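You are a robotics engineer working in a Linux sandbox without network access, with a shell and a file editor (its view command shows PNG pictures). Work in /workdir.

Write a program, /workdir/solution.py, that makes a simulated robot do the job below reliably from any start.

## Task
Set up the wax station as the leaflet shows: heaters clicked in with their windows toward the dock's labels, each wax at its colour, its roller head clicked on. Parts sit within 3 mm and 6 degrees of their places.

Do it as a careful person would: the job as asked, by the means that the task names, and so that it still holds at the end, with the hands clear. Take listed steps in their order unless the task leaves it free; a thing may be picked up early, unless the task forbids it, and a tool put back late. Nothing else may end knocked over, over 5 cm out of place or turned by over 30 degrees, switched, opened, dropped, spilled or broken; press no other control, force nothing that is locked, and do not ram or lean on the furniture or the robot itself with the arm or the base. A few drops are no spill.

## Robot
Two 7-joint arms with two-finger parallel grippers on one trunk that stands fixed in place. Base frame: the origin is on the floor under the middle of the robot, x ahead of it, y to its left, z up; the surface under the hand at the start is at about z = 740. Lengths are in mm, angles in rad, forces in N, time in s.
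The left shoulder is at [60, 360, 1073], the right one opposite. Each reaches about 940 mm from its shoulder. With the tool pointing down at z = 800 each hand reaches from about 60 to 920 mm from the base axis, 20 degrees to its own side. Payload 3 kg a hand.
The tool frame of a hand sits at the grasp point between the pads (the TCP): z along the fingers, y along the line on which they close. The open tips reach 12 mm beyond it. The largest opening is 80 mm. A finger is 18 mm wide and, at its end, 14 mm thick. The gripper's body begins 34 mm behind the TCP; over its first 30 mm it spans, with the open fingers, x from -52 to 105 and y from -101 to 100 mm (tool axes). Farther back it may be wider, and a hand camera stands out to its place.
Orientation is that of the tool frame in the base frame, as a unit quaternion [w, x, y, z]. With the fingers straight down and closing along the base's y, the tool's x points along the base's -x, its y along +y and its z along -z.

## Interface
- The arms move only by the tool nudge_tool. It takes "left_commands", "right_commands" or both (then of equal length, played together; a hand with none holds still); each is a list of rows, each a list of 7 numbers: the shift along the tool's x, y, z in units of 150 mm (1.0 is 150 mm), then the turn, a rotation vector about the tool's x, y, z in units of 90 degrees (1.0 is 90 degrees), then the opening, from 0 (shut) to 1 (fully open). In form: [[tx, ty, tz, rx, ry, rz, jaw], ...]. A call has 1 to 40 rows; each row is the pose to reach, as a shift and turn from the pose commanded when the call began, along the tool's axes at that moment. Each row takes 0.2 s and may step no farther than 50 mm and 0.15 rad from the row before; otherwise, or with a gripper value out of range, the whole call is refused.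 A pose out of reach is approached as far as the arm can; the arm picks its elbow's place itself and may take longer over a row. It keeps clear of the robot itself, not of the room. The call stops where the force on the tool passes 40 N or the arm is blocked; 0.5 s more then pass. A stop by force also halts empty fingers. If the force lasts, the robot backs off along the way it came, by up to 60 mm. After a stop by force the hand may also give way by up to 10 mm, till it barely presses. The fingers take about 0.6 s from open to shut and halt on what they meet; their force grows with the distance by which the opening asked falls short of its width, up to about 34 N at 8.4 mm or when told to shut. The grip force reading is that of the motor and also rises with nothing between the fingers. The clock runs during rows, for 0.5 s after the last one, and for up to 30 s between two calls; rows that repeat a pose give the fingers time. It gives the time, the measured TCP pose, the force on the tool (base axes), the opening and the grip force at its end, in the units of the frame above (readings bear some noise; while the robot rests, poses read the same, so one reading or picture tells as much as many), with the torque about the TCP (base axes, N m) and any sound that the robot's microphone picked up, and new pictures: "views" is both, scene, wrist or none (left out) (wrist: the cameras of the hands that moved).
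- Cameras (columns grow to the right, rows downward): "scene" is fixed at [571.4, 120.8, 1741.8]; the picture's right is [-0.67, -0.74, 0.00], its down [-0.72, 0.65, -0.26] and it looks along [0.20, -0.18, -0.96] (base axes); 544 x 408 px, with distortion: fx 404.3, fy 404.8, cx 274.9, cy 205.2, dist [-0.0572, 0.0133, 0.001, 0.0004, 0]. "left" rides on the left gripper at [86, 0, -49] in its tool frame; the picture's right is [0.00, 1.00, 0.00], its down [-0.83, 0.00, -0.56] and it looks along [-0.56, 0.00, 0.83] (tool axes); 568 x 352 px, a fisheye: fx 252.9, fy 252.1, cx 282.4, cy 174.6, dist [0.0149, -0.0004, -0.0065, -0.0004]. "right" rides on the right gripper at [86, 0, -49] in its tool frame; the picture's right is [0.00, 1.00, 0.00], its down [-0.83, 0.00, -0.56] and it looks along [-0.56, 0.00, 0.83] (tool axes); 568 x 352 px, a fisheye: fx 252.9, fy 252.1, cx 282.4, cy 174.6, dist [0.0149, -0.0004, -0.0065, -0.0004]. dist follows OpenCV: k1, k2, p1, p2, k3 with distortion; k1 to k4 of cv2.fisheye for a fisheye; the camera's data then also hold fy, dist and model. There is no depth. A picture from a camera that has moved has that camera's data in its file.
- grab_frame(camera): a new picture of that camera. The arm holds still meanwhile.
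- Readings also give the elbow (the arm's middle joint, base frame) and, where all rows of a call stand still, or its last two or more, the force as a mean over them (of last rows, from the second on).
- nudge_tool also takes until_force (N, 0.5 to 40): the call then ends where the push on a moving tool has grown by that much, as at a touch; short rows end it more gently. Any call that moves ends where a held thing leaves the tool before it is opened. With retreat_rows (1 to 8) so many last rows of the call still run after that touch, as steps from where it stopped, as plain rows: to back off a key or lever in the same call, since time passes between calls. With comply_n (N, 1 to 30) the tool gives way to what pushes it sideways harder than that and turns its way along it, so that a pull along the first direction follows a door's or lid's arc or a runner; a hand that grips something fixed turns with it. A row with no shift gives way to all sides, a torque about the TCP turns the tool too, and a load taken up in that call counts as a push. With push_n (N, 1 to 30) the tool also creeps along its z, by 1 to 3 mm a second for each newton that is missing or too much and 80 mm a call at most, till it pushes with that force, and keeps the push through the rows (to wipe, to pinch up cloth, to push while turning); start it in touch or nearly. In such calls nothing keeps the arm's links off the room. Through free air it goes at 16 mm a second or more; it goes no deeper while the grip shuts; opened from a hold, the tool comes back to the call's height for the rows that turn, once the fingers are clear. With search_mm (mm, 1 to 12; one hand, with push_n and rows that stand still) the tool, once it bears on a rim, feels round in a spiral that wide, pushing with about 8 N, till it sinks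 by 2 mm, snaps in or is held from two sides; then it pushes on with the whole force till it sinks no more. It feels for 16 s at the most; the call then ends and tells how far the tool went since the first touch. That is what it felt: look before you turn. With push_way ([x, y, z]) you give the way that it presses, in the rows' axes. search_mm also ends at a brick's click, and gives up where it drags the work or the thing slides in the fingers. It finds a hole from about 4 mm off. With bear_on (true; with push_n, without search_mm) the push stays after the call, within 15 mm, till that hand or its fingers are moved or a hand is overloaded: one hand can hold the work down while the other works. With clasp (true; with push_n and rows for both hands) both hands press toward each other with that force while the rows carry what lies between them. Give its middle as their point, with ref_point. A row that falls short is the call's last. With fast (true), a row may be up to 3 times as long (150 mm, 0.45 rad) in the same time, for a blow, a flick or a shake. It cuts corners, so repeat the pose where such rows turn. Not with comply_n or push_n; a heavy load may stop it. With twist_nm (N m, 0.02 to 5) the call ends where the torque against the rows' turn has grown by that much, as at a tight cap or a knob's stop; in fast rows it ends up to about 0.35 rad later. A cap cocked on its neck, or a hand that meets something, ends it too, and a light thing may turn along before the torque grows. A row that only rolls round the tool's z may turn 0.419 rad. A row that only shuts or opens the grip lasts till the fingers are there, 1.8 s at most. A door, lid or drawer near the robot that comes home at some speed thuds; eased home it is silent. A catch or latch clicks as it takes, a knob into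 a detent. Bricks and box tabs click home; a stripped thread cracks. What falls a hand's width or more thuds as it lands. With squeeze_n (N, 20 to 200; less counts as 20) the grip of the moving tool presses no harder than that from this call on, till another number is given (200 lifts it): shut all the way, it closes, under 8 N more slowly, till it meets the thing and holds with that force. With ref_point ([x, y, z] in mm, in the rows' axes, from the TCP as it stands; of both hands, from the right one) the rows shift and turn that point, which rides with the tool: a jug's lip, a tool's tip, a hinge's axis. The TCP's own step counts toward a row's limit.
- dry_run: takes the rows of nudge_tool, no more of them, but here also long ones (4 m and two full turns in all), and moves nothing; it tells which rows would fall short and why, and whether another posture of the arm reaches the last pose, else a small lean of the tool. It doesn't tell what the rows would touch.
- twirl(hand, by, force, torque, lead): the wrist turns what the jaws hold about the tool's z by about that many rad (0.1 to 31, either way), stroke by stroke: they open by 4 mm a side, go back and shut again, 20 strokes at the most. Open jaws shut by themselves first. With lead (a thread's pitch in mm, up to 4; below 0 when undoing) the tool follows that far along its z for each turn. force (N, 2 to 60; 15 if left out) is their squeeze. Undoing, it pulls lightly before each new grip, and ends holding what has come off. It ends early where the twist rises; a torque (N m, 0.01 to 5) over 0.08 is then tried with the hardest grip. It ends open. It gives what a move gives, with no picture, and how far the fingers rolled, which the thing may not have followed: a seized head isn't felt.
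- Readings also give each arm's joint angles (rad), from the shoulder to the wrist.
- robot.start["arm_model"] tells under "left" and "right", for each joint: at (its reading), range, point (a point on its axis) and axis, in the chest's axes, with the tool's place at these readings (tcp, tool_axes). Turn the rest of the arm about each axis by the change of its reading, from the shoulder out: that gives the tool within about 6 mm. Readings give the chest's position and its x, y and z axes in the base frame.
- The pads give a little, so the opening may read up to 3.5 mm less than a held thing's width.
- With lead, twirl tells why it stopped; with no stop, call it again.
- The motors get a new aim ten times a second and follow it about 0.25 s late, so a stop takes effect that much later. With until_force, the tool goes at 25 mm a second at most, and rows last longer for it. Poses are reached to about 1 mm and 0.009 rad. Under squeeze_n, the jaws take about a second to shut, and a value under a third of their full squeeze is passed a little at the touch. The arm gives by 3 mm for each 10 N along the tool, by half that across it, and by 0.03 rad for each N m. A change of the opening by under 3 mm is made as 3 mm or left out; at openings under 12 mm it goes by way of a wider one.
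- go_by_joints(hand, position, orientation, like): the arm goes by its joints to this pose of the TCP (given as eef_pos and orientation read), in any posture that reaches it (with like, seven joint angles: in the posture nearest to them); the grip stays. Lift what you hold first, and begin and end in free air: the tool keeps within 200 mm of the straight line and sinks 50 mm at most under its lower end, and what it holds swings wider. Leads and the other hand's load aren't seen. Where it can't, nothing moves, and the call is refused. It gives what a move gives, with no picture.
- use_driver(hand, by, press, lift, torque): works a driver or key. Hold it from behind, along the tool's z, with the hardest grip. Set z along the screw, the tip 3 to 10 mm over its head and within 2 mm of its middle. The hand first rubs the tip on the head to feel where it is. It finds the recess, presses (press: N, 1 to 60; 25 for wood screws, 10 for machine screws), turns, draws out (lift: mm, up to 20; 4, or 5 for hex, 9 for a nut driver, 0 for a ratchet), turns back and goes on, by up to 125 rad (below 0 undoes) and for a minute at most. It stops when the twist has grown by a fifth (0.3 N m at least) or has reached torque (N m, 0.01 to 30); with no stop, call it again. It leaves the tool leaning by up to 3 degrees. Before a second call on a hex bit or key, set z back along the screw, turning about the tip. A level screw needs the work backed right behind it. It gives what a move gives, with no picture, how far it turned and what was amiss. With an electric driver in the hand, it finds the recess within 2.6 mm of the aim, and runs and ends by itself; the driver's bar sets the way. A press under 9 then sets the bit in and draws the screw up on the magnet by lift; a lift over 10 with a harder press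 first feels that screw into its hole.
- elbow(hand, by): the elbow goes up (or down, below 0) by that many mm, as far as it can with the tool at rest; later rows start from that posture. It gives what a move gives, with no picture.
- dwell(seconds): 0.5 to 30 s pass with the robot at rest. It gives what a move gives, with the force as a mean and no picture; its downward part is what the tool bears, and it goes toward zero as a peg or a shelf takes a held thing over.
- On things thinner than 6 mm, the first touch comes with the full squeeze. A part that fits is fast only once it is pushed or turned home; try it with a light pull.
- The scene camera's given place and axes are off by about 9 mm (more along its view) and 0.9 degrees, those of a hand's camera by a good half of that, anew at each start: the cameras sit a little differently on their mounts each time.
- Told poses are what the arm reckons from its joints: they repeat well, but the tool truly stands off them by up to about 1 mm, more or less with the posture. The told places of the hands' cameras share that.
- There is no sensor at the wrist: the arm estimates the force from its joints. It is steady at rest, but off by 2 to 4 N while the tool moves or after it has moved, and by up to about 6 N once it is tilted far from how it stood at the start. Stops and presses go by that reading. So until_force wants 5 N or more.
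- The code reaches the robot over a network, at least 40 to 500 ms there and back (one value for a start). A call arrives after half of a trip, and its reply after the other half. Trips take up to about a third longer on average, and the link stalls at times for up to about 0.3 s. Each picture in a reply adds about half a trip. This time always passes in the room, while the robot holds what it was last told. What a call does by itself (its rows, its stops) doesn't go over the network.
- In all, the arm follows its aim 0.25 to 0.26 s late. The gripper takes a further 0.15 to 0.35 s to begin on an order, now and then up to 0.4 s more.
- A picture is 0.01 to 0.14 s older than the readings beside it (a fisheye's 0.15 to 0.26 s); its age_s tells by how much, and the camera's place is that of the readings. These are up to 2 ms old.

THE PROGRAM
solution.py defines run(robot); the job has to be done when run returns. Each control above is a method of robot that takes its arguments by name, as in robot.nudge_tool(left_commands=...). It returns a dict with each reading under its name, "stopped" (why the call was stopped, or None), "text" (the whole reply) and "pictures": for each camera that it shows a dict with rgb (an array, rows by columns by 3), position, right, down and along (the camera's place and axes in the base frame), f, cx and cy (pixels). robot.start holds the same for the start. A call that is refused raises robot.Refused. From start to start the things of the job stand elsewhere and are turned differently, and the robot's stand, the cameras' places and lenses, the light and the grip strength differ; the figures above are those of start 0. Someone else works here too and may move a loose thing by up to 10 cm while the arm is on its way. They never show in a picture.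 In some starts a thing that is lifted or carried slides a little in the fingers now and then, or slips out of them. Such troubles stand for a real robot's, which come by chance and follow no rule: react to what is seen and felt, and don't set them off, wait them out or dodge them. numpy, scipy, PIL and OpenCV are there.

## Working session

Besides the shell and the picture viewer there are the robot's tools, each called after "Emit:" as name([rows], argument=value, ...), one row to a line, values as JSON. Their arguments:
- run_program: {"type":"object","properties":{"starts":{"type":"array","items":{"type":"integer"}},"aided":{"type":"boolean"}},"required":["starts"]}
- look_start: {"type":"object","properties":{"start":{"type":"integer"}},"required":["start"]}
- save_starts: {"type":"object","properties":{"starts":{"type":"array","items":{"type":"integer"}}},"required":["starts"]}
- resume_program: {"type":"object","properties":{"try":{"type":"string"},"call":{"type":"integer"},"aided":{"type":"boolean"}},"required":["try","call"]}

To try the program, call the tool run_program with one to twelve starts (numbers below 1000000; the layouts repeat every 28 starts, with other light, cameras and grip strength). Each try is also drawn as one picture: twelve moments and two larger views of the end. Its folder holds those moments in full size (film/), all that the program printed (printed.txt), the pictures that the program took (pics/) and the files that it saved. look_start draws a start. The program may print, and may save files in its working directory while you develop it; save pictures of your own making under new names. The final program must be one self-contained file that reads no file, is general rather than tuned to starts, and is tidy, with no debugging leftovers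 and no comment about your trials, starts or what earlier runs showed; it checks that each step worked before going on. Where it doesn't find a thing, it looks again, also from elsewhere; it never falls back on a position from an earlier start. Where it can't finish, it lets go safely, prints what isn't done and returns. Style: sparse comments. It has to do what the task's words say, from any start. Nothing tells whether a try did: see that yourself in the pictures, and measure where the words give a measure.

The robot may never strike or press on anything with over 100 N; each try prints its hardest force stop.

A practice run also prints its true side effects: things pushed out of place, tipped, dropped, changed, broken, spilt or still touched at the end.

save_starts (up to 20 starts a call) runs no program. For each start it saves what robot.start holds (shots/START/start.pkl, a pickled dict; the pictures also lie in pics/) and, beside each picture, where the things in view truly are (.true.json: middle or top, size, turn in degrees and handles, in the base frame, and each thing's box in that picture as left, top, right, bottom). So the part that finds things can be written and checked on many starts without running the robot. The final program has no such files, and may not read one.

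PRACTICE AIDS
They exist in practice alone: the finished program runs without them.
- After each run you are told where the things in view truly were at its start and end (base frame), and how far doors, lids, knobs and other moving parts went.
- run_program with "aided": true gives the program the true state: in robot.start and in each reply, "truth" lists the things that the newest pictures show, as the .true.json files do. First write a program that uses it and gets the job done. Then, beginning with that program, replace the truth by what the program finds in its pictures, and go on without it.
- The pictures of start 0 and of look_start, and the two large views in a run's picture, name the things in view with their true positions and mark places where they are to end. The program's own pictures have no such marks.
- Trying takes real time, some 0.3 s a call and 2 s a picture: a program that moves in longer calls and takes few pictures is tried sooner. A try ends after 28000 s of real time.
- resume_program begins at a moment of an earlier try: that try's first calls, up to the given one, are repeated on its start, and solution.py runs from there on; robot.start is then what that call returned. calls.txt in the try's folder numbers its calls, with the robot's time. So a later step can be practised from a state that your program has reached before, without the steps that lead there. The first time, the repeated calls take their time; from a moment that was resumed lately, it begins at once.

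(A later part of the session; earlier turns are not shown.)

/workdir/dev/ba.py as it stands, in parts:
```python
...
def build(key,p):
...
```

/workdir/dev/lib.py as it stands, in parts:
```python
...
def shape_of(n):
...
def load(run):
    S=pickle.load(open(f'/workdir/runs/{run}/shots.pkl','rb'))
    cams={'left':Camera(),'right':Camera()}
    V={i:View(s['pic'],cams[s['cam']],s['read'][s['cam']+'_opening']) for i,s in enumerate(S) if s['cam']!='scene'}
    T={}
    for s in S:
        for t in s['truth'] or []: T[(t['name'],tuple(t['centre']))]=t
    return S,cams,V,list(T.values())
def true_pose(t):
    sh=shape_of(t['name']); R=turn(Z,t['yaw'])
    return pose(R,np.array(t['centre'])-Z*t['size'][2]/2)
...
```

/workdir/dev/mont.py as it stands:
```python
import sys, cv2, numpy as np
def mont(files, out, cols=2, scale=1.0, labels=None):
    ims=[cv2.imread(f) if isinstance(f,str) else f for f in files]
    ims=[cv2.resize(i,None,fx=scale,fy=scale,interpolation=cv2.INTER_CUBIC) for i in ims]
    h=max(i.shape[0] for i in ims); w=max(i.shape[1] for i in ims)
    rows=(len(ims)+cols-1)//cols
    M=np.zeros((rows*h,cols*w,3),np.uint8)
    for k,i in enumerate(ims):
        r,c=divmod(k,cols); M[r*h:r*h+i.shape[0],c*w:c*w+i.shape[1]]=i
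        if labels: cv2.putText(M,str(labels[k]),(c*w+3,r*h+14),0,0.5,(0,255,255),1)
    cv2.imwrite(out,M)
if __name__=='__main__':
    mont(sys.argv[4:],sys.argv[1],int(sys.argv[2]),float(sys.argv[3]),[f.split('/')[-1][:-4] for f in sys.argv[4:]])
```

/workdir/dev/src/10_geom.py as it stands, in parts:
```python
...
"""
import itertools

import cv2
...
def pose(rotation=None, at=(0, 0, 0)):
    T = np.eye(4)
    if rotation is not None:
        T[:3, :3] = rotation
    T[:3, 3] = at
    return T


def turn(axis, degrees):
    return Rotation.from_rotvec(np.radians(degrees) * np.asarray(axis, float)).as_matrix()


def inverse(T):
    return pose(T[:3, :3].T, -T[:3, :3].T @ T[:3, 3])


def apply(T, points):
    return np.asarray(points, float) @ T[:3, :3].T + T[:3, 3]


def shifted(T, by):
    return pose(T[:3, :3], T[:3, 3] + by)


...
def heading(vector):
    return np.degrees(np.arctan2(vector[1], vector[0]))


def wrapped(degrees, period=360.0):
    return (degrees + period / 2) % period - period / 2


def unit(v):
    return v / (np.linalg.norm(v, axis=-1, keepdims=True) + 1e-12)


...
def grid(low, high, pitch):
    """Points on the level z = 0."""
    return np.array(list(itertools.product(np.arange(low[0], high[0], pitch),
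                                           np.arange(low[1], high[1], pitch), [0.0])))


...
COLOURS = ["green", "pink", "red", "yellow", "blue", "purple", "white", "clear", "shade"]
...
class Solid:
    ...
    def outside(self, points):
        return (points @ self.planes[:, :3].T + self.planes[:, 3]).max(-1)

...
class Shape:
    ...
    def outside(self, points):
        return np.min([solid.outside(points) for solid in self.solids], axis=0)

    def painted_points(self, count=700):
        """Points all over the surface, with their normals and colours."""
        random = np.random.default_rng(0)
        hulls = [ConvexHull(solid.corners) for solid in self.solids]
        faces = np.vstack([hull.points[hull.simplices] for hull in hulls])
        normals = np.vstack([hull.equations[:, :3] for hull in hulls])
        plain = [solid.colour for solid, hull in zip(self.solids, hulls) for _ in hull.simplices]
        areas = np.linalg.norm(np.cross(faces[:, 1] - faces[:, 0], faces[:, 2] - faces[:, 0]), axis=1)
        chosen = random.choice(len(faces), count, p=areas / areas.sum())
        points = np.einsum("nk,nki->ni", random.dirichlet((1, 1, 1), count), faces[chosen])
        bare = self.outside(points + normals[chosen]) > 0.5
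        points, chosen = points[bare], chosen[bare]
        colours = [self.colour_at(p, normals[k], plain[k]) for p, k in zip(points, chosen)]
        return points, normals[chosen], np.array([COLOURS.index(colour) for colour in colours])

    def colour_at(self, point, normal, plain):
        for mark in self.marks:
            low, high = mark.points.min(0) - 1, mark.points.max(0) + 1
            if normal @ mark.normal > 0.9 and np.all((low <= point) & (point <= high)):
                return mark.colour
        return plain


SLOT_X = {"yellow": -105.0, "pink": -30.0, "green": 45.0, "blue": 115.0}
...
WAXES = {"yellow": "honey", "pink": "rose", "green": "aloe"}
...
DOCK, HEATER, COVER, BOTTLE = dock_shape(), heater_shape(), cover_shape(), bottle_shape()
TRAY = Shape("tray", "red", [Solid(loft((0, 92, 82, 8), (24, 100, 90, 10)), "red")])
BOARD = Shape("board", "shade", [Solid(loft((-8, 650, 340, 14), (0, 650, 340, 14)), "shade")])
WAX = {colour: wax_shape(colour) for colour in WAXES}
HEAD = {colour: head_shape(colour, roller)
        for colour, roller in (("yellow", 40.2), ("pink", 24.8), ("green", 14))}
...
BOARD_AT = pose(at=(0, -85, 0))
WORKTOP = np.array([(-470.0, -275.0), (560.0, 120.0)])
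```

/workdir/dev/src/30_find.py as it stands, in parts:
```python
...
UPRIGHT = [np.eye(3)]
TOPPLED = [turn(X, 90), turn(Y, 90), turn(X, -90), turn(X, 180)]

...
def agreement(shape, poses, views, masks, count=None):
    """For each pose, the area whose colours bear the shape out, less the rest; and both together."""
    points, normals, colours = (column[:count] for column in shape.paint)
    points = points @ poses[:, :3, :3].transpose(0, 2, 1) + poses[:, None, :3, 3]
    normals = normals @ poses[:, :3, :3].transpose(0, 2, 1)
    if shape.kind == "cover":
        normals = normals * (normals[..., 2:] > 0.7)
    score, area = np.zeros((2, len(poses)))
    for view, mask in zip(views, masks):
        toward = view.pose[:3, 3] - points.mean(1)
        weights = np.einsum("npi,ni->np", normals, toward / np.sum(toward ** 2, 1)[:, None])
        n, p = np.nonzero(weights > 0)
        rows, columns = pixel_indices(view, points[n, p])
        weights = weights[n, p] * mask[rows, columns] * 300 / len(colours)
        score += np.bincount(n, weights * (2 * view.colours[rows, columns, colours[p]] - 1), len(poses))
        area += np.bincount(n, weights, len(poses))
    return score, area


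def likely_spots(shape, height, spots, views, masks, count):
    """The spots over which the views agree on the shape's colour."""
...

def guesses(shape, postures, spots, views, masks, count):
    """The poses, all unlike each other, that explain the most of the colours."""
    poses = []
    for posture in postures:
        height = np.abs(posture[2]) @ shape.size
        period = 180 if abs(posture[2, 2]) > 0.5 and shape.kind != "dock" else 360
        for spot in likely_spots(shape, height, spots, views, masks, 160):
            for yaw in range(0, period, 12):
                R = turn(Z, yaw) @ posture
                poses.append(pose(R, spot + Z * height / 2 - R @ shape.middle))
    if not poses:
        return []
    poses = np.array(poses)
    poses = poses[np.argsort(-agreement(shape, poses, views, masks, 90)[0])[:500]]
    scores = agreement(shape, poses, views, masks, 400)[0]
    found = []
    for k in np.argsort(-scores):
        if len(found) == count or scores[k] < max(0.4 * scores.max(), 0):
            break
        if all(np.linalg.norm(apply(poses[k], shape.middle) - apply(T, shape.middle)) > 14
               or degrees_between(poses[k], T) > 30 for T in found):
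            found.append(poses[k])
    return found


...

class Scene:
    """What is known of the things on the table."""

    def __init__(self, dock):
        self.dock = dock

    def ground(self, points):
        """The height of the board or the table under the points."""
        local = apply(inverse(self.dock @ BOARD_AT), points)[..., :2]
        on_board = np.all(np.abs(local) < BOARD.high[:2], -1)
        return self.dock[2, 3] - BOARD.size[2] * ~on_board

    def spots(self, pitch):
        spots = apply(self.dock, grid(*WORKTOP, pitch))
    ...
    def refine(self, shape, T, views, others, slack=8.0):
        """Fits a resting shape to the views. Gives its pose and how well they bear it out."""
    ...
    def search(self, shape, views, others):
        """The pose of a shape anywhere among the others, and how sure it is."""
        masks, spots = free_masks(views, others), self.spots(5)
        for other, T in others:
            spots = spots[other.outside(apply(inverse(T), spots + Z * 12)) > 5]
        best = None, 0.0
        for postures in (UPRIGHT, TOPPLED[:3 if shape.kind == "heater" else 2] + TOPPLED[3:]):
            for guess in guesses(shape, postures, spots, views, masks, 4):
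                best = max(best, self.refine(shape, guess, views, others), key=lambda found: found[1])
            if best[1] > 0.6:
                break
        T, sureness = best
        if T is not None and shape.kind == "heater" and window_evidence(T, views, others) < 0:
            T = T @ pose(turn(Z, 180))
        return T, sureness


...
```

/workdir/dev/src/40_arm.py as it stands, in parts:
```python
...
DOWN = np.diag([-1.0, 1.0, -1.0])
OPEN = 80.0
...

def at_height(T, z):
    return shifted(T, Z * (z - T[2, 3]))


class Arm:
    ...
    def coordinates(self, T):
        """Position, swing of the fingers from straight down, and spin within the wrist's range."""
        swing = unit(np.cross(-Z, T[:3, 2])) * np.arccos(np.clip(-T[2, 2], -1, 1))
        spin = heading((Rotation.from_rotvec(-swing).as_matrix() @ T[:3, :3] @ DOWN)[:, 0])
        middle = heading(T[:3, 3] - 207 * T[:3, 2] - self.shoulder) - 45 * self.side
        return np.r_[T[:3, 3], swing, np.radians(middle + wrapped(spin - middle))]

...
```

View /workdir/view/a.png

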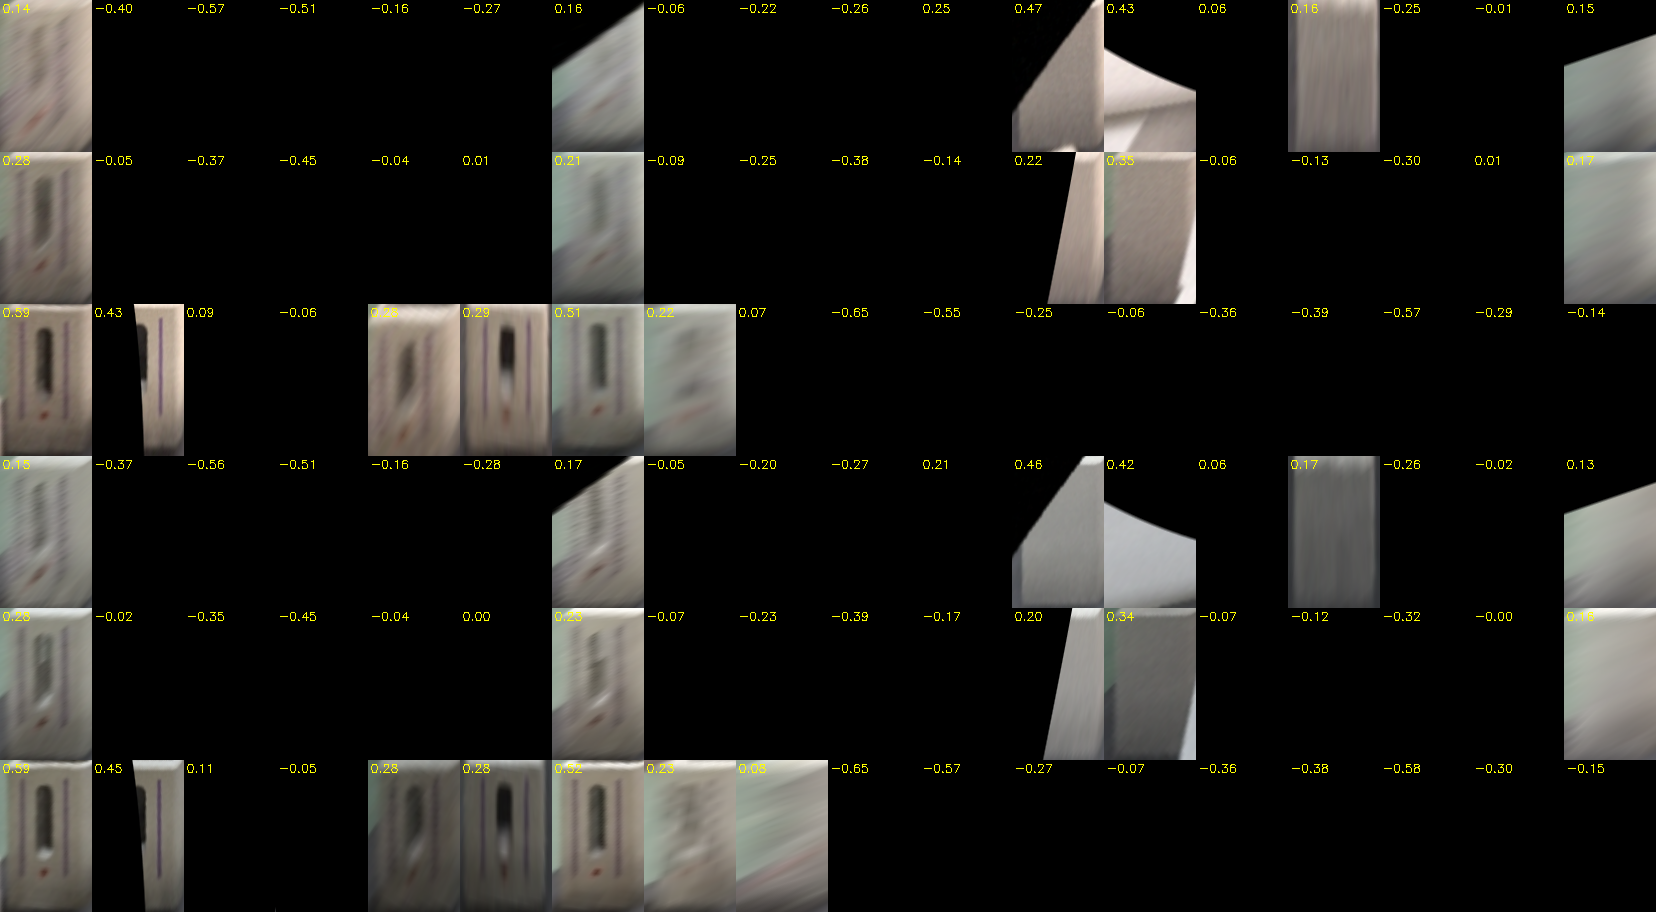

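```bash
cd /workdir
python3 - <<'E'
p='dev/src/30_find.py'; s=open(p).read()
s=s.replace('''    if shape.kind == "cover":
        normals = normals * (normals[..., 2:] > 0.7)
''','''    if shape.kind == "cover":  # only its level faces catch the light
        normals = Z * (np.abs(normals[..., 2:]) > 0.7)
''')
s=s.replace('''        for postures in (UPRIGHT, TOPPLED[:3 if shape.kind == "heater" else 2] + TOPPLED[3:]):
            for guess in guesses(shape, postures, spots, views, masks, 4):
                best = max(best, self.refine(shape, guess, views, others), key=lambda found: found[1])
            if best[1] > 0.6:
                break
''','''        for postures, odds in ((UPRIGHT, 1.0), (TOPPLED.get(shape.kind, []), 0.85)):
            for guess in guesses(shape, postures, spots, views, masks, 4):
                T, sureness = self.refine(shape, guess, views, others)
                if sureness * odds > best[1]:
                    best = T, sureness * odds
            if best[1] > 0.55:
                break
''')
s=s.replace('''TOPPLED = [turn(X, 90), turn(Y, 90), turn(X, -90), turn(X, 180)]''','''ON_FACE, ON_BACK, ON_SIDE, ON_TOP = turn(X, 90), turn(X, -90), turn(Y, 90), turn(X, 180)
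TOPPLED = {"heater": [ON_FACE, ON_BACK, ON_SIDE], "wax": [ON_FACE, ON_SIDE], "bottle": [ON_FACE],
           "head": [ON_FACE, turn(X, 118), ON_SIDE], "cover": [ON_FACE, ON_SIDE, ON_TOP]}''')
s=s.replace("        height = np.abs(posture[2]) @ shape.size\n        period = 180 if abs(posture[2, 2]) > 0.5 and","        height = 2 * np.max((shape.middle - shape.corners) @ posture[2])\n        period = 180 if abs(posture[2, 2]) > 0.9 and")
open(p,'w').write(s)
p='dev/src/10_geom.py'; s=open(p).read()
s=s.replace('''        bare = self.outside(points + normals[chosen]) > 0.5
        points, chosen = points[bare], chosen[bare]
        colours = [self.colour_at(p, normals[k], plain[k]) for p, k in zip(points, chosen)]
        return points, normals[chosen], np.array([COLOURS.index(colour) for colour in colours])
''','''        normals = normals[chosen]
        colours = np.array([COLOURS.index(self.colour_at(p, normal, plain[k]))
                            for p, normal, k in zip(points, normals, chosen)])
        keep = (self.outside(points + normals) > 0.5) & (colours != COLOURS.index("shade"))
        if self.kind == "cover":
            keep &= normals[:, 2] > -0.9
        return points[keep], normals[keep], colours[keep]
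''')
open(p,'w').write(s)
E
cat > dev/src/50_plan.py <<'E'


# ---------------------------------------------------------------- room for the hand

# The hand behind its fingers, in the tool frame: palm, body, plug, camera, bracket, flange, wrist.
HAND = [((-22, -102, -45), (22, 102, -34)), ((-32, -102, -100), (32, 102, -45)),
        ((-52, -15, -84), (-31, 15, -45)), ((72, -13, -85), (105, 13, -48)),
        ((28, -13, -95), (78, 13, -70)), ((-50, -50, -150), (50, 50, -100)),
        ((-148, -120, -240), (148, 120, -172)), ((-120, -120, -267), (120, 120, -147))]
FINGER = [((-9, 0, -5), (9, 14, 12)), ((-9, 0, -13), (9, 18, -5)), ((-10, 3, -34), (10, 27, -13))]


def hand_boxes(opening):
    fingers = np.array(FINGER, float) + Y * opening / 2
    return np.concatenate([HAND, fingers, np.sort(fingers * (1, -1, 1), axis=1)])


class Obstacles:
    """Boxes, each (low corner, high corner, pose)."""

    def __init__(self, boxes):
        self.middles = np.array([apply(T, np.add(low, high) / 2) for low, high, T in boxes])
        self.halves = np.array([np.subtract(high, low) / 2 for low, high, T in boxes])
        self.axes = np.array([T[:3, :3] for _, _, T in boxes])

    def clearance(self, boxes, poses, enough=15.0):
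        """For each pose, the least gap between the boxes (in its frame) and these obstacles."""
        halves, turns = (boxes[:, 1] - boxes[:, 0]) / 2, poses[:, :3, :3]
        middles = boxes.mean(1) @ turns.transpose(0, 2, 1) + poses[:, None, :3, 3]
        spread = halves @ np.abs(turns).transpose(0, 2, 1)
        least = np.full(len(poses), enough)
        for middle, half, axes in zip(self.middles, self.halves, self.axes):
            near = np.abs(middles - middle) < spread + np.abs(axes) @ half + enough
            n, k = np.nonzero(near.all(2))
            own = turns[n].transpose(0, 2, 1)
            crossed = np.cross(own[:, :, None], axes.T).reshape(-1, 9, 3)
            crossed[np.linalg.norm(crossed, axis=2) < 1e-3] = Z
            ways = np.concatenate([own, np.broadcast_to(axes.T, own.shape), unit(crossed)], 1)
            gaps = (np.abs(ways @ (middles[n, k] - middle)[..., None])
                    - np.abs(ways @ turns[n]) @ halves[k, :, None] - np.abs(ways @ axes) @ half[:, None])
            np.minimum.at(least, n, gaps[..., 0].max(1))
        return least


def boxes_of(things):
    return [(shape.low, shape.high, T) for shape, T in things]


def stretch(arm, tools):
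    """How far the arm has to stretch for each tool pose; it manages up to about 715."""
    wrist = tools[:, :3, 3] - 207 * tools[:, :3, 2] - arm.shoulder
    along = np.sum(wrist * tools[:, :3, 2], 1)
    return np.hypot(along, np.sqrt(np.sum(wrist ** 2, 1) - along ** 2) - 88)


def awkwardness(arm, tools):
    """A cost for each tool pose, infinite where it is out of the arm's reach."""
    fingers = tools[:, :3, 2]
    tilt = np.degrees(np.arccos(np.clip(-fingers[:, 2], -1, 1)))
    wrist = tools[:, :3, 3] - 207 * fingers - arm.shoulder
    outward = np.degrees(np.arctan2(wrist[:, 1], wrist[:, 0]))
    spin = np.degrees(np.arctan2(tools[:, 0, 1] + tools[:, 1, 0], tools[:, 0, 0] - tools[:, 1, 1]))
    roll = np.abs(wrapped(spin + 180 - outward + 45 * arm.side))
    inward = -np.sum(fingers[:, :2] * unit(wrist[:, :2]), 1)
    length = stretch(arm, tools)
    cost = (np.maximum(length - 680, 0) / 10 + np.maximum(tilt - 45, 0) / 6
            + np.maximum(roll - 145, 0) / 5 + 3 * np.maximum(inward, 0))
    return np.where((length < 713) & (length > 300) & (tilt < 71) & (roll < 160), cost, np.inf)


# ---------------------------------------------------------------- choosing grasps

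def hold(quarter, tilt, height):
    """A tool pose in a part's frame. Quarter 0 closes along its width, the camera at its back."""
    return pose(turn(Z, 90 * quarter) @ turn(X, tilt) @ np.c_[Y, X, -Z], Z * height)


def width_in(shape, grasp):
    """How wide the shape is between the pads."""
    lowest = grasp[2, 3] - 13
    return max(np.ptp(solid.corners @ grasp[:3, 1]) for solid in shape.solids
               if solid.corners[:, 2].max() > lowest)


def look_alikes(shape):
    return [pose(turn(Z, yaw)) for yaw in range(0, 360, {"heater": 360, "bottle": 15}.get(shape.kind, 180))]


GRIP_HEIGHTS = {"heater": [101.0], "wax": [104.0], "head": [17.5], "cover": [47.0],
                "bottle": [80.0, 110.0]}

Move = collections.namedtuple("Move", "cost arm start grasp end seats")


class Planner:
    """Finds ways to bring one part to its seat, at once or by way of a free spot on the board."""

    def __init__(self, scene, arms, part, seat):
        self.scene, self.arms, self.shape, self.start = scene, arms, part.shape, part.pose
        self.things = Obstacles(boxes_of(scene.things(part)) + scene.backdrop())
        self.floor = Obstacles(scene.floor())
        crowd = [(p.shape, p.pose) for p in scene.known(part) if not p.seated or part.shape is BOTTLE]
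        at_seat = Obstacles(boxes_of(crowd) + scene.backdrop())
        ends = np.array([seat @ alike for alike in look_alikes(self.shape)])
        self.seatings = []
        for arm, tilt, height in itertools.product(arms, range(30, 60, 5), GRIP_HEIGHTS[self.shape.kind]):
            grasp = hold(0, tilt, height)
            costs = self.costs(arm, ends, grasp, at_seat, 6) + abs(tilt - 40) / 10
            costs += awkwardness(arm, ends @ grasp + pose(np.zeros((3, 3)), Z * 110))
            costs += 2 * GRIP_HEIGHTS[self.shape.kind].index(height)
            if np.isfinite(costs.min()) and self.fits(grasp):
                self.seatings.append((costs.min(), arm, grasp, ends[costs.argmin()]))

    def fits(self, grasp):
        own = Obstacles([(s.corners.min(0), s.corners.max(0), np.eye(4)) for s in self.shape.solids])
        return width_in(self.shape, grasp) < OPEN - 10 and own.clearance(
            np.array(HAND, float), grasp[None])[0] > 2

    def costs(self, arm, poses, grasp, things=None, gape=12):
        """The cost of having the hand on the part at each of its poses."""
        tools = poses @ grasp
        costs = awkwardness(arm, tools)
        boxes = hand_boxes(width_in(self.shape, grasp) + gape)
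        for obstacles, least, weight in ((self.floor, 1.5, 0.0), (things or self.things, 2.5, 0.3)):
            open_ = np.flatnonzero(np.isfinite(costs))
            gaps = obstacles.clearance(boxes, tools[open_])
            costs[open_] += np.where(gaps > least, weight * (15 - gaps), np.inf)
        return costs

    def direct(self):
        starts = np.array([self.start @ alike for alike in look_alikes(self.shape)])
        moves = [Move(cost + more, arm, start, grasp, end, True)
                 for cost, arm, grasp, end in self.seatings
                 for more, start in zip(self.costs(arm, starts, grasp), starts)]
        return sorted((m for m in moves if np.isfinite(m.cost)), key=lambda m: m.cost)

    def free_spots(self, postures, yaws):
        """Poses in which the part could be put down on the board."""
        board = self.scene.dock @ BOARD_AT
        poses = np.array([resting(self.shape, turn(Z, heading(board[:3, 0]) + yaw) @ posture, spot)
                          for spot in apply(board, grid(BOARD.low + 35, BOARD.high - 35, 22))
                          for posture in postures for yaw in yaws])
        gaps = self.things.clearance(np.array([(self.shape.low, self.shape.high)]), poses, 30.0)
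        return poses[gaps > 12], (30 - gaps[gaps > 12]) / 10

    def picks(self):
        """All the ways to take the part as it is, the easiest first."""
        top, ways = self.shape.high[2], []
        heights = [h for h in (top - 33, top - 18) if h > 25] or [17.5, top / 2]
        starts = np.array([self.start @ alike for alike in look_alikes(self.shape)][::2])
        for quarter, tilt, height in itertools.product(range(4), range(-175, 180, 10), heights):
            grasp = hold(quarter, tilt, height)
            if np.min((starts @ grasp)[:, 2, 2]) < -0.4 and self.fits(grasp):
                level = np.abs((starts @ grasp)[:, 2, 1]) < 0.15
                for arm in self.arms:
                    costs = np.where(level, self.costs(arm, starts, grasp), np.inf)
                    if np.isfinite(costs.min()):
                        cost = costs.min() + heights.index(height) / 2 + (grasp[2, 0] < 0)
                        ways.append((cost, arm, starts[costs.argmin()], grasp))
        return sorted(ways, key=lambda way: way[0])

    def toward(self, ends, costs):
        """Moves to the cheapest of the given poses, for each way to take the part."""
        best = np.argsort(costs)[:min(np.isfinite(costs).sum(), 500)]
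        ends, costs, moves = ends[best], costs[best], []
        ends = np.concatenate([ends @ alike for alike in look_alikes(self.shape)[::1][:24]])
        costs = np.tile(costs, len(ends) // max(len(costs), 1))
        for cost, arm, start, grasp in self.picks() if len(ends) else []:
            total = costs + self.costs(arm, ends, grasp)
            total += np.linalg.norm(ends[:, :3, 3] - start[:3, 3], axis=1) / 200
            if np.isfinite(total.min()):
                moves.append(Move(cost + total.min(), arm, start, grasp, ends[total.argmin()], False))
            if len(moves) == 16:
                break
        return sorted(moves, key=lambda m: m.cost)

    def by_spot(self):
        ends, costs = self.free_spots(UPRIGHT, range(-60, 61, 20))
        onward = [cost + self.costs(arm, ends, grasp) for cost, arm, grasp, _ in self.seatings]
        return self.toward(ends, costs + np.min(onward, axis=0)) if onward else []

    def moves(self):
        yield from self.direct()[:5]
        yield from self.by_spot()[:8]
E
python3 - <<'E'
p='/workdir/dev/src/10_geom.py'; s=open(p).read()
s=s.replace("import itertools\n","import collections\nimport itertools\n")
open(p,'w').write(s)
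p='/workdir/dev/src/30_find.py'; s=open(p).read()
s=s.replace('''def guesses(shape''','''def resting(shape, rotation, spot):
    """The pose of a shape that is turned so and rests with its middle over the spot."""
    height = np.max((shape.middle - shape.corners) @ rotation[2])
    return pose(rotation, spot + Z * height - rotation @ shape.middle)


def guesses(shape''')
s=s.replace('''        height = 2 * np.max((shape.middle - shape.corners) @ posture[2])
''','''        height = np.ptp(shape.corners @ posture[2])
''')
s=s.replace('''        for spot in likely_spots(shape, height, spots, views, masks, 160):
            for yaw in range(0, period, 12):
                R = turn(Z, yaw) @ posture
                poses.append(pose(R, spot + Z * height / 2 - R @ shape.middle))
''','''        turned = [resting(shape, turn(Z, yaw) @ posture, 0) for yaw in range(0, period, 12)]
        poses += [shifted(T, spot) for spot in likely_spots(shape, height, spots, views, masks, 160)
                  for T in turned]
''')
s=s.replace('''class Scene:
    """What is known of the things on the table."""

    def __init__(self, dock):
        self.dock = dock
''','''class Part:
    def __init__(self, shape, name):
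        self.shape, self.name = shape, name
        self.pose, self.found, self.seated = None, False, False


class Scene:
    """What is known of the things on the table."""

    def __init__(self, dock):
        self.dock = dock
        self.parts = [Part(TRAY, "scrap tray"),
                      *(Part(WAX[colour], f"{wax} wax") for colour, wax in WAXES.items()),
                      Part(BOTTLE, "oil bottle"), *(Part(HEATER, "heater") for _ in WAXES),
                      *(Part(HEAD[colour], f"{colour} roller head") for colour in WAXES),
                      *(Part(COVER, "cover") for _ in WAXES)]

    def known(self, but=None):
        return [part for part in self.parts if part.found and part is not but]

    def things(self, but=None):
        return [(DOCK, self.dock)] + [(part.shape, part.pose) for part in self.known(but)]

    def floor(self):
        return [(BOARD.low, BOARD.high, self.dock @ BOARD_AT),
                ((-900, -700, -60), (900, 500, BOARD.low[2]), self.dock)]

    def backdrop(self):
        """The room behind the dock, where the leaflet stands."""
        return [((-450, WORKTOP[1, 1], 0), (450, 400, 300), self.dock)]
''')
open(p,'w').write(s)
E
cat > dev/t_plan.py <<'E'
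exec(open('/workdir/dev/lib.py').read())
class FakeArm(Arm):
    def __init__(s,n):
        s.name=n; s.side=1 if n=='left' else -1; s.shoulder=np.array([60.,360*s.side,1073])
arms=[FakeArm('left'),FakeArm('right')]
def layout(n):
    T={}
    for f in glob.glob(f'/workdir/shots/{n}/pics/*.true.json'):
        for t in json.load(open(f))['things']: T[(t['name'],tuple(t['centre']))]=t
    return list(T.values())
def tp(t):
    sh=shape_of(t['name'])
    if t['tilt']<10: return true_pose(t)
    wide=t['foot_top_z'][1]-t['foot_top_z'][0]<40
    R=turn(Z,t['yaw'])@turn(X,-90) if wide else turn(Z,t['yaw']+180)@turn(Y,90)
    return pose(R,np.array(t['centre'])-R@sh.middle)
def scene_of(n):
    L=layout(n); sc=Scene(true_pose([t for t in L if 'dock' in t['name']][0]))
    for t in L:
        sh=shape_of(t['name'])
        for p in sc.parts:
            if p.shape is sh and not p.found: p.pose=tp(t); p.found=True; break
    return sc
def descr(m):
    a=m.start@m.grasp; b=m.end@m.grasp
    f=lambda T:'az%4.0f t%3.0f%s'%(heading(T[:3,2]),np.degrees(np.arccos(-T[2,2])),'^' if T[2,0]>0 else 'v')
    return '%s c%.1f %s -> %s h%.0f'%(m.arm.name[0],m.cost,f(a),f(b),m.grasp[2,3])
if __name__=='__main__':
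  for n in map(int,sys.argv[1:]):
    sc=scene_of(n); d=sc.dock; print('== layout',n,d[:2,3],[p.name for p in sc.parts if not p.found])
    st=lambda c,z:d@pose(at=(SLOT_X[c],5,z))
    jobs=[(HEATER,st(c,18)) for c in ('green','yellow','pink')]+[(WAX[c],st(c,24)) for c in WAXES]+[(HEAD[c],st(c,131.6)) for c in WAXES]+[(COVER,st(c,118)) for c in WAXES]+[(BOTTLE,st('blue',18))]
    for sh,seat in jobs:
        t0=time.time()
        for hop in range(3):
            cand=[p for p in sc.parts if p.shape is sh and p.found and not p.seated]
            if not cand: break
            opts=[(m,p) for p in cand for m in Planner(sc,arms,p,seat).direct()[:1]] or [(m,p) for p in cand[:1] for m in Planner(sc,arms,p,seat).by_spot()[:1]]
            if not opts: print('   NO PLAN',cand[0].name,cand[0].pose[:3,3]); break
            m,p=min(opts,key=lambda o:o[0].cost)
            if not m.seats or m.cost>8 or sh is BOTTLE: print('  ',p.name,descr(m),'' if m.seats else 'via %s'%apply(inverse(d),m.end[:3,3])[:2],'%.1fs'%(time.time()-t0))
            p.pose=m.end
            if m.seats: p.seated=True; break
E
python3 dev/t_plan.py 0 11 15 3
```

```text
== layout 0 [853. -26.] []
   honey wax r c1.9 az -58 t  5^ -> az-110 t  5^ h98 via [ 260. -220.] 0.4s
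   NO PLAN aloe wax [ 690.93 -364.43  752.  ]
   oil bottle r c5.9 az   0 t 45^ -> az  15 t 45^ h110  0.1s
== layout 11 [848. -45.] ['scrap tray']
   aloe wax r c2.9 az  93 t 45^ -> az  31 t 45v h98 via [ 282. -198.] 0.3s
   cover l c0.2 az -32 t 15^ -> az  51 t 15^ h30 via [ -26. -132.] 0.6s
   cover r c1.8 az   8 t  5v -> az -59 t  5v h30 via [  62. -154.] 0.4s
   oil bottle r c5.9 az   1 t 45^ -> az  16 t 45^ h110  0.1s
== layout 15 [847.  29.] ['scrap tray']
   NO PLAN honey wax [ 670.91 -430.92  752.  ]
   NO PLAN aloe wax [ 630.96 -309.53  752.  ]
   cover l c0.5 az   9 t 25^ -> az-110 t 25^ h30 via [ -26. -198.] 0.5s
   oil bottle r c4.7 az   0 t 40^ -> az  30 t 40^ h80  0.1s
== layout 3 [853.  18.] []
   honey wax r c0.8 az -12 t 35^ -> az  -2 t 35^ h83 via [ 260. -220.] 0.4s
   NO PLAN aloe wax [ 587.88 -418.73  752.  ]
   cover l c3.1 az -88 t 35^ -> az -92 t 35^ h30 via [-136. -132.] 0.4s
   cover l c2.5 az  28 t  5v -> az -22 t  5v h30 via [ -48. -110.] 0.4s
   cover r c1.2 az   1 t  5v -> az  48 t  5v h30 via [  40. -154.] 0.4s
   oil bottle r c4.1 az  -2 t 40^ -> az  28 t 40^ h80  0.1s
```

```bash
cd /workdir; python3 - <<'E'
p='/workdir/dev/src/50_plan.py'; s=open(p).read()
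a=s.index("    def picks(self):"); b=s.index("    def by_spot(self):")
s=s[:a]+'''    def picks(self):
        """All the ways to take the part as it is, the easiest first."""
        top, ways = self.shape.high[2], []
        heights = [top - 30, top - 15] if top > 60 else [top - 10, top - 2] if top > 40 else [17.5]
        starts = np.array([self.start @ alike for alike in look_alikes(self.shape)][::2])
        ground = apply(self.start, self.shape.corners)[:, 2].min()
        for start, quarter, tilt, height in itertools.product(starts, range(4), range(-175, 180, 10), heights):
            tool = start @ hold(quarter, tilt, height)
            if tool[2, 2] < -0.4 and abs(tool[2, 1]) < 0.15:
                grasp = inverse(start) @ at_height(tool, max(tool[2, 3], ground + 17.5))
                if self.fits(grasp):
                    extra = heights.index(height) / 2 + (tool[2, 0] < 0)
                    ways += [(self.costs(arm, start[None], grasp)[0] + extra, arm, start, grasp)
                             for arm in self.arms]
        return sorted((way for way in ways if np.isfinite(way[0])), key=lambda way: way[0])

    def toward(self, ends, costs):
        """Moves to the cheapest of the given poses, for each way to take the part."""
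        best = np.argsort(costs)[:min(np.isfinite(costs).sum(), 500)]
        alikes = look_alikes(self.shape)
        alikes = alikes[::len(alikes) // 4 or 1]
        ends = np.concatenate([ends[best] @ alike for alike in alikes])
        costs, moves = np.tile(costs[best], len(alikes)), []
        for cost, arm, start, grasp in self.picks() if len(ends) else []:
            total = costs + self.costs(arm, ends, grasp)
            total += np.linalg.norm(ends[:, :3, 3] - start[:3, 3], axis=1) / 200
            if np.isfinite(total.min()):
                moves.append(Move(cost + total.min(), arm, start, grasp, ends[total.argmin()], False))
            if len(moves) == 16:
                break
        return sorted(moves, key=lambda m: m.cost)

'''+s[b:]
s=s.replace('''    spin = np.degrees(np.arctan2(tools[:, 0, 1] + tools[:, 1, 0], tools[:, 0, 0] - tools[:, 1, 1]))
    roll = np.abs(wrapped(spin + 180 - outward + 45 * arm.side))
''','''    roll = np.abs(wrapped(spin_of(tools) - outward + 45 * arm.side))
''')
s=s.replace("    outward = np.degrees(np.arctan2(wrist[:, 1], wrist[:, 0]))\n","    outward = heading(wrist.T)\n")
open(p,'w').write(s)
p='/workdir/dev/src/40_arm.py'; s=open(p).read()
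s=s.replace('''        spin = heading((Rotation.from_rotvec(-swing).as_matrix() @ T[:3, :3] @ DOWN)[:, 0])
''','').replace("wrapped(spin - middle)","wrapped(spin_of(T) - middle)")
s=s.replace('''def at_height''','''def spin_of(T):
    return heading((T[..., 1, 1] - T[..., 0, 0], -T[..., 0, 1] - T[..., 1, 0]))


def at_height''')
open(p,'w').write(s)
p='/workdir/dev/t_plan.py'; s=open(p).read()
s=s.replace("f=lambda T:'az%4.0f t%3.0f%s'%(heading(T[:3,2]),np.degrees(np.arccos(-T[2,2])),'^' if T[2,0]>0 else 'v')","f=lambda T:'az%4.0f t%3.0f%s L%.0f'%(heading(T[:3,2]),np.degrees(np.arccos(-T[2,2])),'^' if T[2,0]>0 else 'v',stretch(m.arm,T[None])[0])")
s=s.replace("m.cost>8 or sh is BOTTLE","m.cost>6.5")
open(p,'w').write(s)
E
python3 dev/t_plan.py $(seq 0 27)
```

```text
== layout 0 [853. -26.] []
   honey wax r c1.9 az -58 t  5^ L631 -> az-110 t  5^ L499 h101 via [ 260. -220.] 0.5s
   aloe wax r c1.3 az  97 t 45^ L633 -> az   0 t 45v L413 h86 via [ 282. -198.] 0.4s
== layout 1 [842.  72.] []
   honey wax r c1.4 az-120 t  5^ L599 -> az -90 t  5^ L514 h86 via [ 238. -220.] 0.4s
   rose wax r c0.9 az   4 t 25^ L640 -> az   0 t 25^ L570 h86 via [216. -88.] 0.4s
   cover l c2.1 az -16 t  5v L684 -> az   0 t  5v L640 h38 via [  18. -110.] 0.7s
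== layout 2 [855.  -3.] ['scrap tray']
   honey wax r c2.7 az-179 t  5^ L616 -> az   1 t  5^ L643 h86 via [ -26. -154.] 0.4s
   cover r c0.7 az  -6 t  5^ L641 -> az   1 t  5^ L646 h38 via [  18. -132.] 0.6s
== layout 3 [853.  18.] []
   honey wax r c0.8 az -12 t 25^ L562 -> az  -2 t 25^ L422 h86 via [ 260. -220.] 0.5s
   rose wax r c6.6 az   2 t 45^ L602 -> az  -2 t 45^ L708 h104  0.0s
   NO PLAN aloe wax [ 587.88 -418.73  752.  ]
   cover l c2.6 az -88 t 45^ L606 -> az -92 t 45^ L601 h38 via [-136. -132.] 0.8s
   cover l c1.1 az  28 t 25^ L632 -> az -22 t 25^ L599 h46 via [ -26. -110.] 1.0s
   cover r c1.2 az   1 t  5v L652 -> az  48 t  5v L626 h38 via [  40. -154.] 0.9s
== layout 4 [855.  20.] ['scrap tray']
   honey wax r c3.3 az  53 t 45^ L519 -> az -20 t 45v L408 h101 via [ 260. -220.] 0.4s
   rose wax r c7.9 az   4 t 45^ L611 -> az   0 t 45^ L708 h104  0.0s
   cover l c0.5 az 131 t  5^ L665 -> az  70 t  5^ L633 h38 via [ -26. -154.] 0.7s
   cover r c1.8 az  -7 t  5v L663 -> az   0 t  5v L677 h38 via [  18. -110.] 0.7s
== layout 5 [855. -30.] ['scrap tray']
   honey wax r c3.5 az -41 t 25^ L573 -> az -30 t 25^ L676 h101 via [-202. -220.] 0.5s
   NO PLAN cover [ 733. -104.  748.]
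== layout 6 [855. -30.] ['scrap tray']
   honey wax r c1.9 az -10 t  5^ L604 -> az -20 t  5^ L476 h101 via [ 260. -220.] 0.5s
   cover r c4.7 az -93 t  5^ L681 -> az 110 t  5^ L599 h38 via [  -4. -198.] 0.8s
== layout 7 [855.  20.] ['scrap tray']
   rose wax r c6.7 az   4 t 45^ L611 -> az   0 t 45^ L708 h104  0.0s
   NO PLAN aloe wax [ 632.77 -418.21  752.  ]
   cover r c0.1 az  13 t  5^ L654 -> az 110 t  5^ L661 h38 via [  -4. -154.] 0.8s
   cover r c1.0 az-178 t  5^ L669 -> az  30 t  5^ L626 h46 via [  84. -132.] 0.7s
== layout 8 [855.  20.] []
   honey wax r c2.8 az -67 t  5^ L630 -> az -90 t  5^ L677 h101 via [106. -88.] 0.5s
   rose wax r c8.5 az   4 t 45^ L611 -> az   0 t 45^ L708 h104  0.0s
   NO PLAN cover [755.  23. 748.]
   cover r c8.1 az  97 t 30^ L640 -> az   0 t 30^ L695 h47  0.1s
== layout 9 [855. -30.] ['scrap tray']
   honey wax r c2.2 az  -6 t  5^ L605 -> az -20 t  5^ L476 h101 via [ 260. -220.] 0.5s
   cover l c4.0 az -86 t 45^ L610 -> az -90 t 45^ L581 h38 via [-136. -154.] 0.8s
   cover l c0.7 az -14 t 25^ L616 -> az  50 t 25^ L640 h38 via [ -70. -132.] 0.8s
   cover r c1.1 az-173 t  5^ L650 -> az -60 t  5^ L609 h46 via [  62. -154.] 0.7s
== layout 10 [855.  20.] ['scrap tray']
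   honey wax r c2.7 az  88 t 25^ L563 -> az  40 t 25^ L673 h86 via [-224. -220.] 0.4s
   rose wax r c7.9 az   4 t 45^ L611 -> az   0 t 45^ L708 h104  0.0s
   cover r c1.1 az-173 t  5^ L668 -> az -40 t  5^ L665 h46 via [  18. -132.] 0.9s
== layout 11 [848. -45.] ['scrap tray']
   honey wax r c6.8 az  54 t 45^ L527 -> az   1 t 45^ L705 h104  0.0s
   aloe wax r c1.9 az  93 t 45^ L604 -> az  31 t 45v L417 h101 via [ 282. -198.] 0.4s
   cover l c0.2 az -32 t 15^ L656 -> az  51 t 15^ L670 h38 via [ -26. -132.] 1.0s
   cover r c1.0 az-172 t  5^ L639 -> az -59 t  5^ L597 h46 via [  62. -154.] 0.7s
== layout 12 [855.  20.] []
   rose wax r c6.7 az   4 t 45^ L611 -> az   0 t 45^ L708 h104  0.0s
   cover l c5.6 az -95 t  5v L690 -> az  50 t  5v L653 h38 via [  62. -176.] 0.6s
== layout 13 [845.  21.] ['scrap tray']
   honey wax r c3.7 az -12 t 15^ L587 -> az -30 t 15^ L672 h101 via [ -48. -132.] 0.4s
   cover r c3.2 az  38 t 15^ L613 -> az  30 t 15^ L608 h38 via [  40. -132.] 0.7s
== layout 14 [855.  20.] ['scrap tray']
   honey wax r c1.2 az -24 t  5^ L614 -> az  90 t  5^ L496 h101 via [ 260. -220.] 0.5s
   rose wax r c7.9 az   4 t 45^ L611 -> az   0 t 45^ L708 h104  0.0s
   cover r c1.1 az-173 t  5^ L668 -> az -40 t  5^ L665 h46 via [  18. -132.] 0.8s
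== layout 15 [847.  29.] ['scrap tray']
   NO PLAN honey wax [ 670.91 -430.92  752.  ]
   aloe wax r c4.3 az  73 t 45^ L472 -> az   0 t 45v L389 h101 via [ 282. -220.] 0.3s
   cover l c6.6 az -51 t 35^ L605 -> az   0 t 35^ L664 h47  0.1s
   cover l c0.3 az   9 t 25^ L609 -> az  50 t 25^ L631 h38 via [  18. -154.] 0.8s
== layout 16 [855.  20.] ['scrap tray']
   honey wax r c1.4 az   3 t  5^ L606 -> az   0 t  5^ L483 h101 via [ 260. -220.] 0.4s
   rose wax r c6.7 az   4 t 45^ L611 -> az   0 t 45^ L708 h104  0.0s
   cover r c1.1 az-173 t  5^ L668 -> az -40 t  5^ L665 h46 via [  18. -132.] 0.8s
== layout 17 [855.  19.] ['scrap tray']
   honey wax r c1.8 az  -5 t  5^ L616 -> az -19 t  5^ L488 h101 via [ 260. -220.] 0.5s
   cover l c0.2 az  18 t  5^ L644 -> az  71 t  5^ L635 h38 via [ -26. -154.] 0.8s
   cover r c1.3 az 180 t  5^ L672 -> az  31 t  5^ L626 h46 via [  84. -132.] 0.8s
== layout 18 [850.  32.] []
   honey wax r c0.9 az -71 t 15^ L589 -> az  91 t 15^ L515 h101 via [ 260. -198.] 0.5s
   rose wax r c2.7 az   5 t 15^ L671 -> az   1 t 15^ L475 h101 via [ 260. -198.] 0.5s
   cover r c1.1 az-172 t  5^ L669 -> az -39 t  5^ L666 h46 via [  18. -132.] 0.9s
== layout 19 [855.  20.] ['scrap tray']
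   honey wax r c4.3 az -20 t  5^ L585 -> az   0 t  5^ L479 h101 via [ 282. -220.] 0.5s
   rose wax r c7.9 az   4 t 45^ L611 -> az   0 t 45^ L708 h104  0.0s
   cover r c1.1 az-173 t  5^ L668 -> az -40 t  5^ L665 h46 via [  18. -132.] 0.8s
== layout 20 [855.  20.] []
   honey wax r c1.2 az 106 t  5^ L624 -> az -20 t  5^ L481 h101 via [ 282. -220.] 0.5s
   rose wax r c2.1 az   4 t 15^ L667 -> az   0 t 15^ L452 h101 via [ 260. -220.] 0.5s
   cover r c1.1 az-173 t  5^ L668 -> az -40 t  5^ L665 h46 via [  18. -132.] 0.9s
== layout 21 [855.  20.] ['scrap tray']
   NO PLAN honey wax [ 587.57 -416.28  752.  ]
   rose wax r c7.9 az   4 t 45^ L611 -> az   0 t 45^ L708 h104  0.0s
   cover r c1.1 az-173 t  5^ L668 -> az -40 t  5^ L665 h46 via [  18. -132.] 0.8s
== layout 22 [849. -18.] []
   honey wax r c2.4 az  51 t  5v L610 -> az  71 t  5v L483 h101 via [ 260. -220.] 0.5s
   aloe wax r c0.3 az -62 t  5^ L549 -> az  91 t  5^ L511 h86 via [ 282. -198.] 0.6s
   cover r c0.2 az -24 t  5^ L661 -> az 111 t  5^ L637 h38 via [  -4. -154.] 0.9s
   cover r c1.2 az-178 t  5^ L670 -> az   1 t  5^ L633 h46 via [  18. -132.] 0.8s
== layout 23 [855.  20.] ['scrap tray']
   honey wax r c3.2 az 165 t  5^ L606 -> az  20 t  5^ L667 h86 via [ -48. -154.] 0.5s
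   rose wax r c7.9 az   4 t 45^ L611 -> az   0 t 45^ L708 h104  0.0s
   cover l c1.6 az -70 t 45v L605 -> az -20 t 45v L569 h46 via [  -4. -132.] 0.9s
   cover r c1.1 az-173 t  5^ L668 -> az -40 t  5^ L665 h46 via [  18. -132.] 0.8s
== layout 24 [854. -17.] ['scrap tray']
   honey wax r c1.4 az -59 t  5^ L626 -> az-111 t  5^ L498 h101 via [ 260. -220.] 0.5s
   aloe wax r c0.3 az  61 t 45^ L480 -> az  -1 t 45v L411 h86 via [ 282. -198.] 0.4s
   cover r c1.0 az-173 t  5^ L675 -> az  29 t  5^ L610 h46 via [  84. -132.] 0.9s
== layout 25 [855.  20.] ['scrap tray']
   honey wax r c0.3 az  -8 t 25^ L456 -> az  -0 t 25^ L431 h86 via [ 260. -220.] 0.5s
   rose wax r c1.6 az   4 t 25^ L641 -> az -20 t 25^ L437 h101 via [ 260. -220.] 0.5s
   aloe wax r c0.1 az -44 t  5^ L599 -> az  90 t  5^ L624 h86 via [282. -88.] 0.6s
   cover l c0.9 az -34 t 35^ L599 -> az -90 t 35^ L597 h38 via [-114. -132.] 1.0s
   cover r c1.1 az-173 t  5^ L668 -> az -40 t  5^ L665 h46 via [  18. -132.] 0.8s
== layout 26 [853.  16.] ['scrap tray']
   honey wax r c1.6 az -96 t  5^ L632 -> az -90 t  5^ L506 h101 via [ 238. -220.] 0.5s
   cover r c1.4 az   7 t  5v L654 -> az  50 t  5v L624 h38 via [  40. -154.] 0.8s
== layout 27 [855.  20.] []
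   honey wax r c2.6 az -15 t  5^ L604 -> az 110 t  5^ L512 h101 via [ 216. -220.] 0.5s
   rose wax r c6.7 az   4 t 45^ L611 -> az   0 t 45^ L708 h104  0.0s
   cover l c7.8 az  78 t 30^ L707 -> az   0 t 30^ L684 h47  0.0s
   cover r c1.1 az-173 t  5^ L668 -> az -40 t  5^ L665 h46 via [  18. -132.] 0.8s
```

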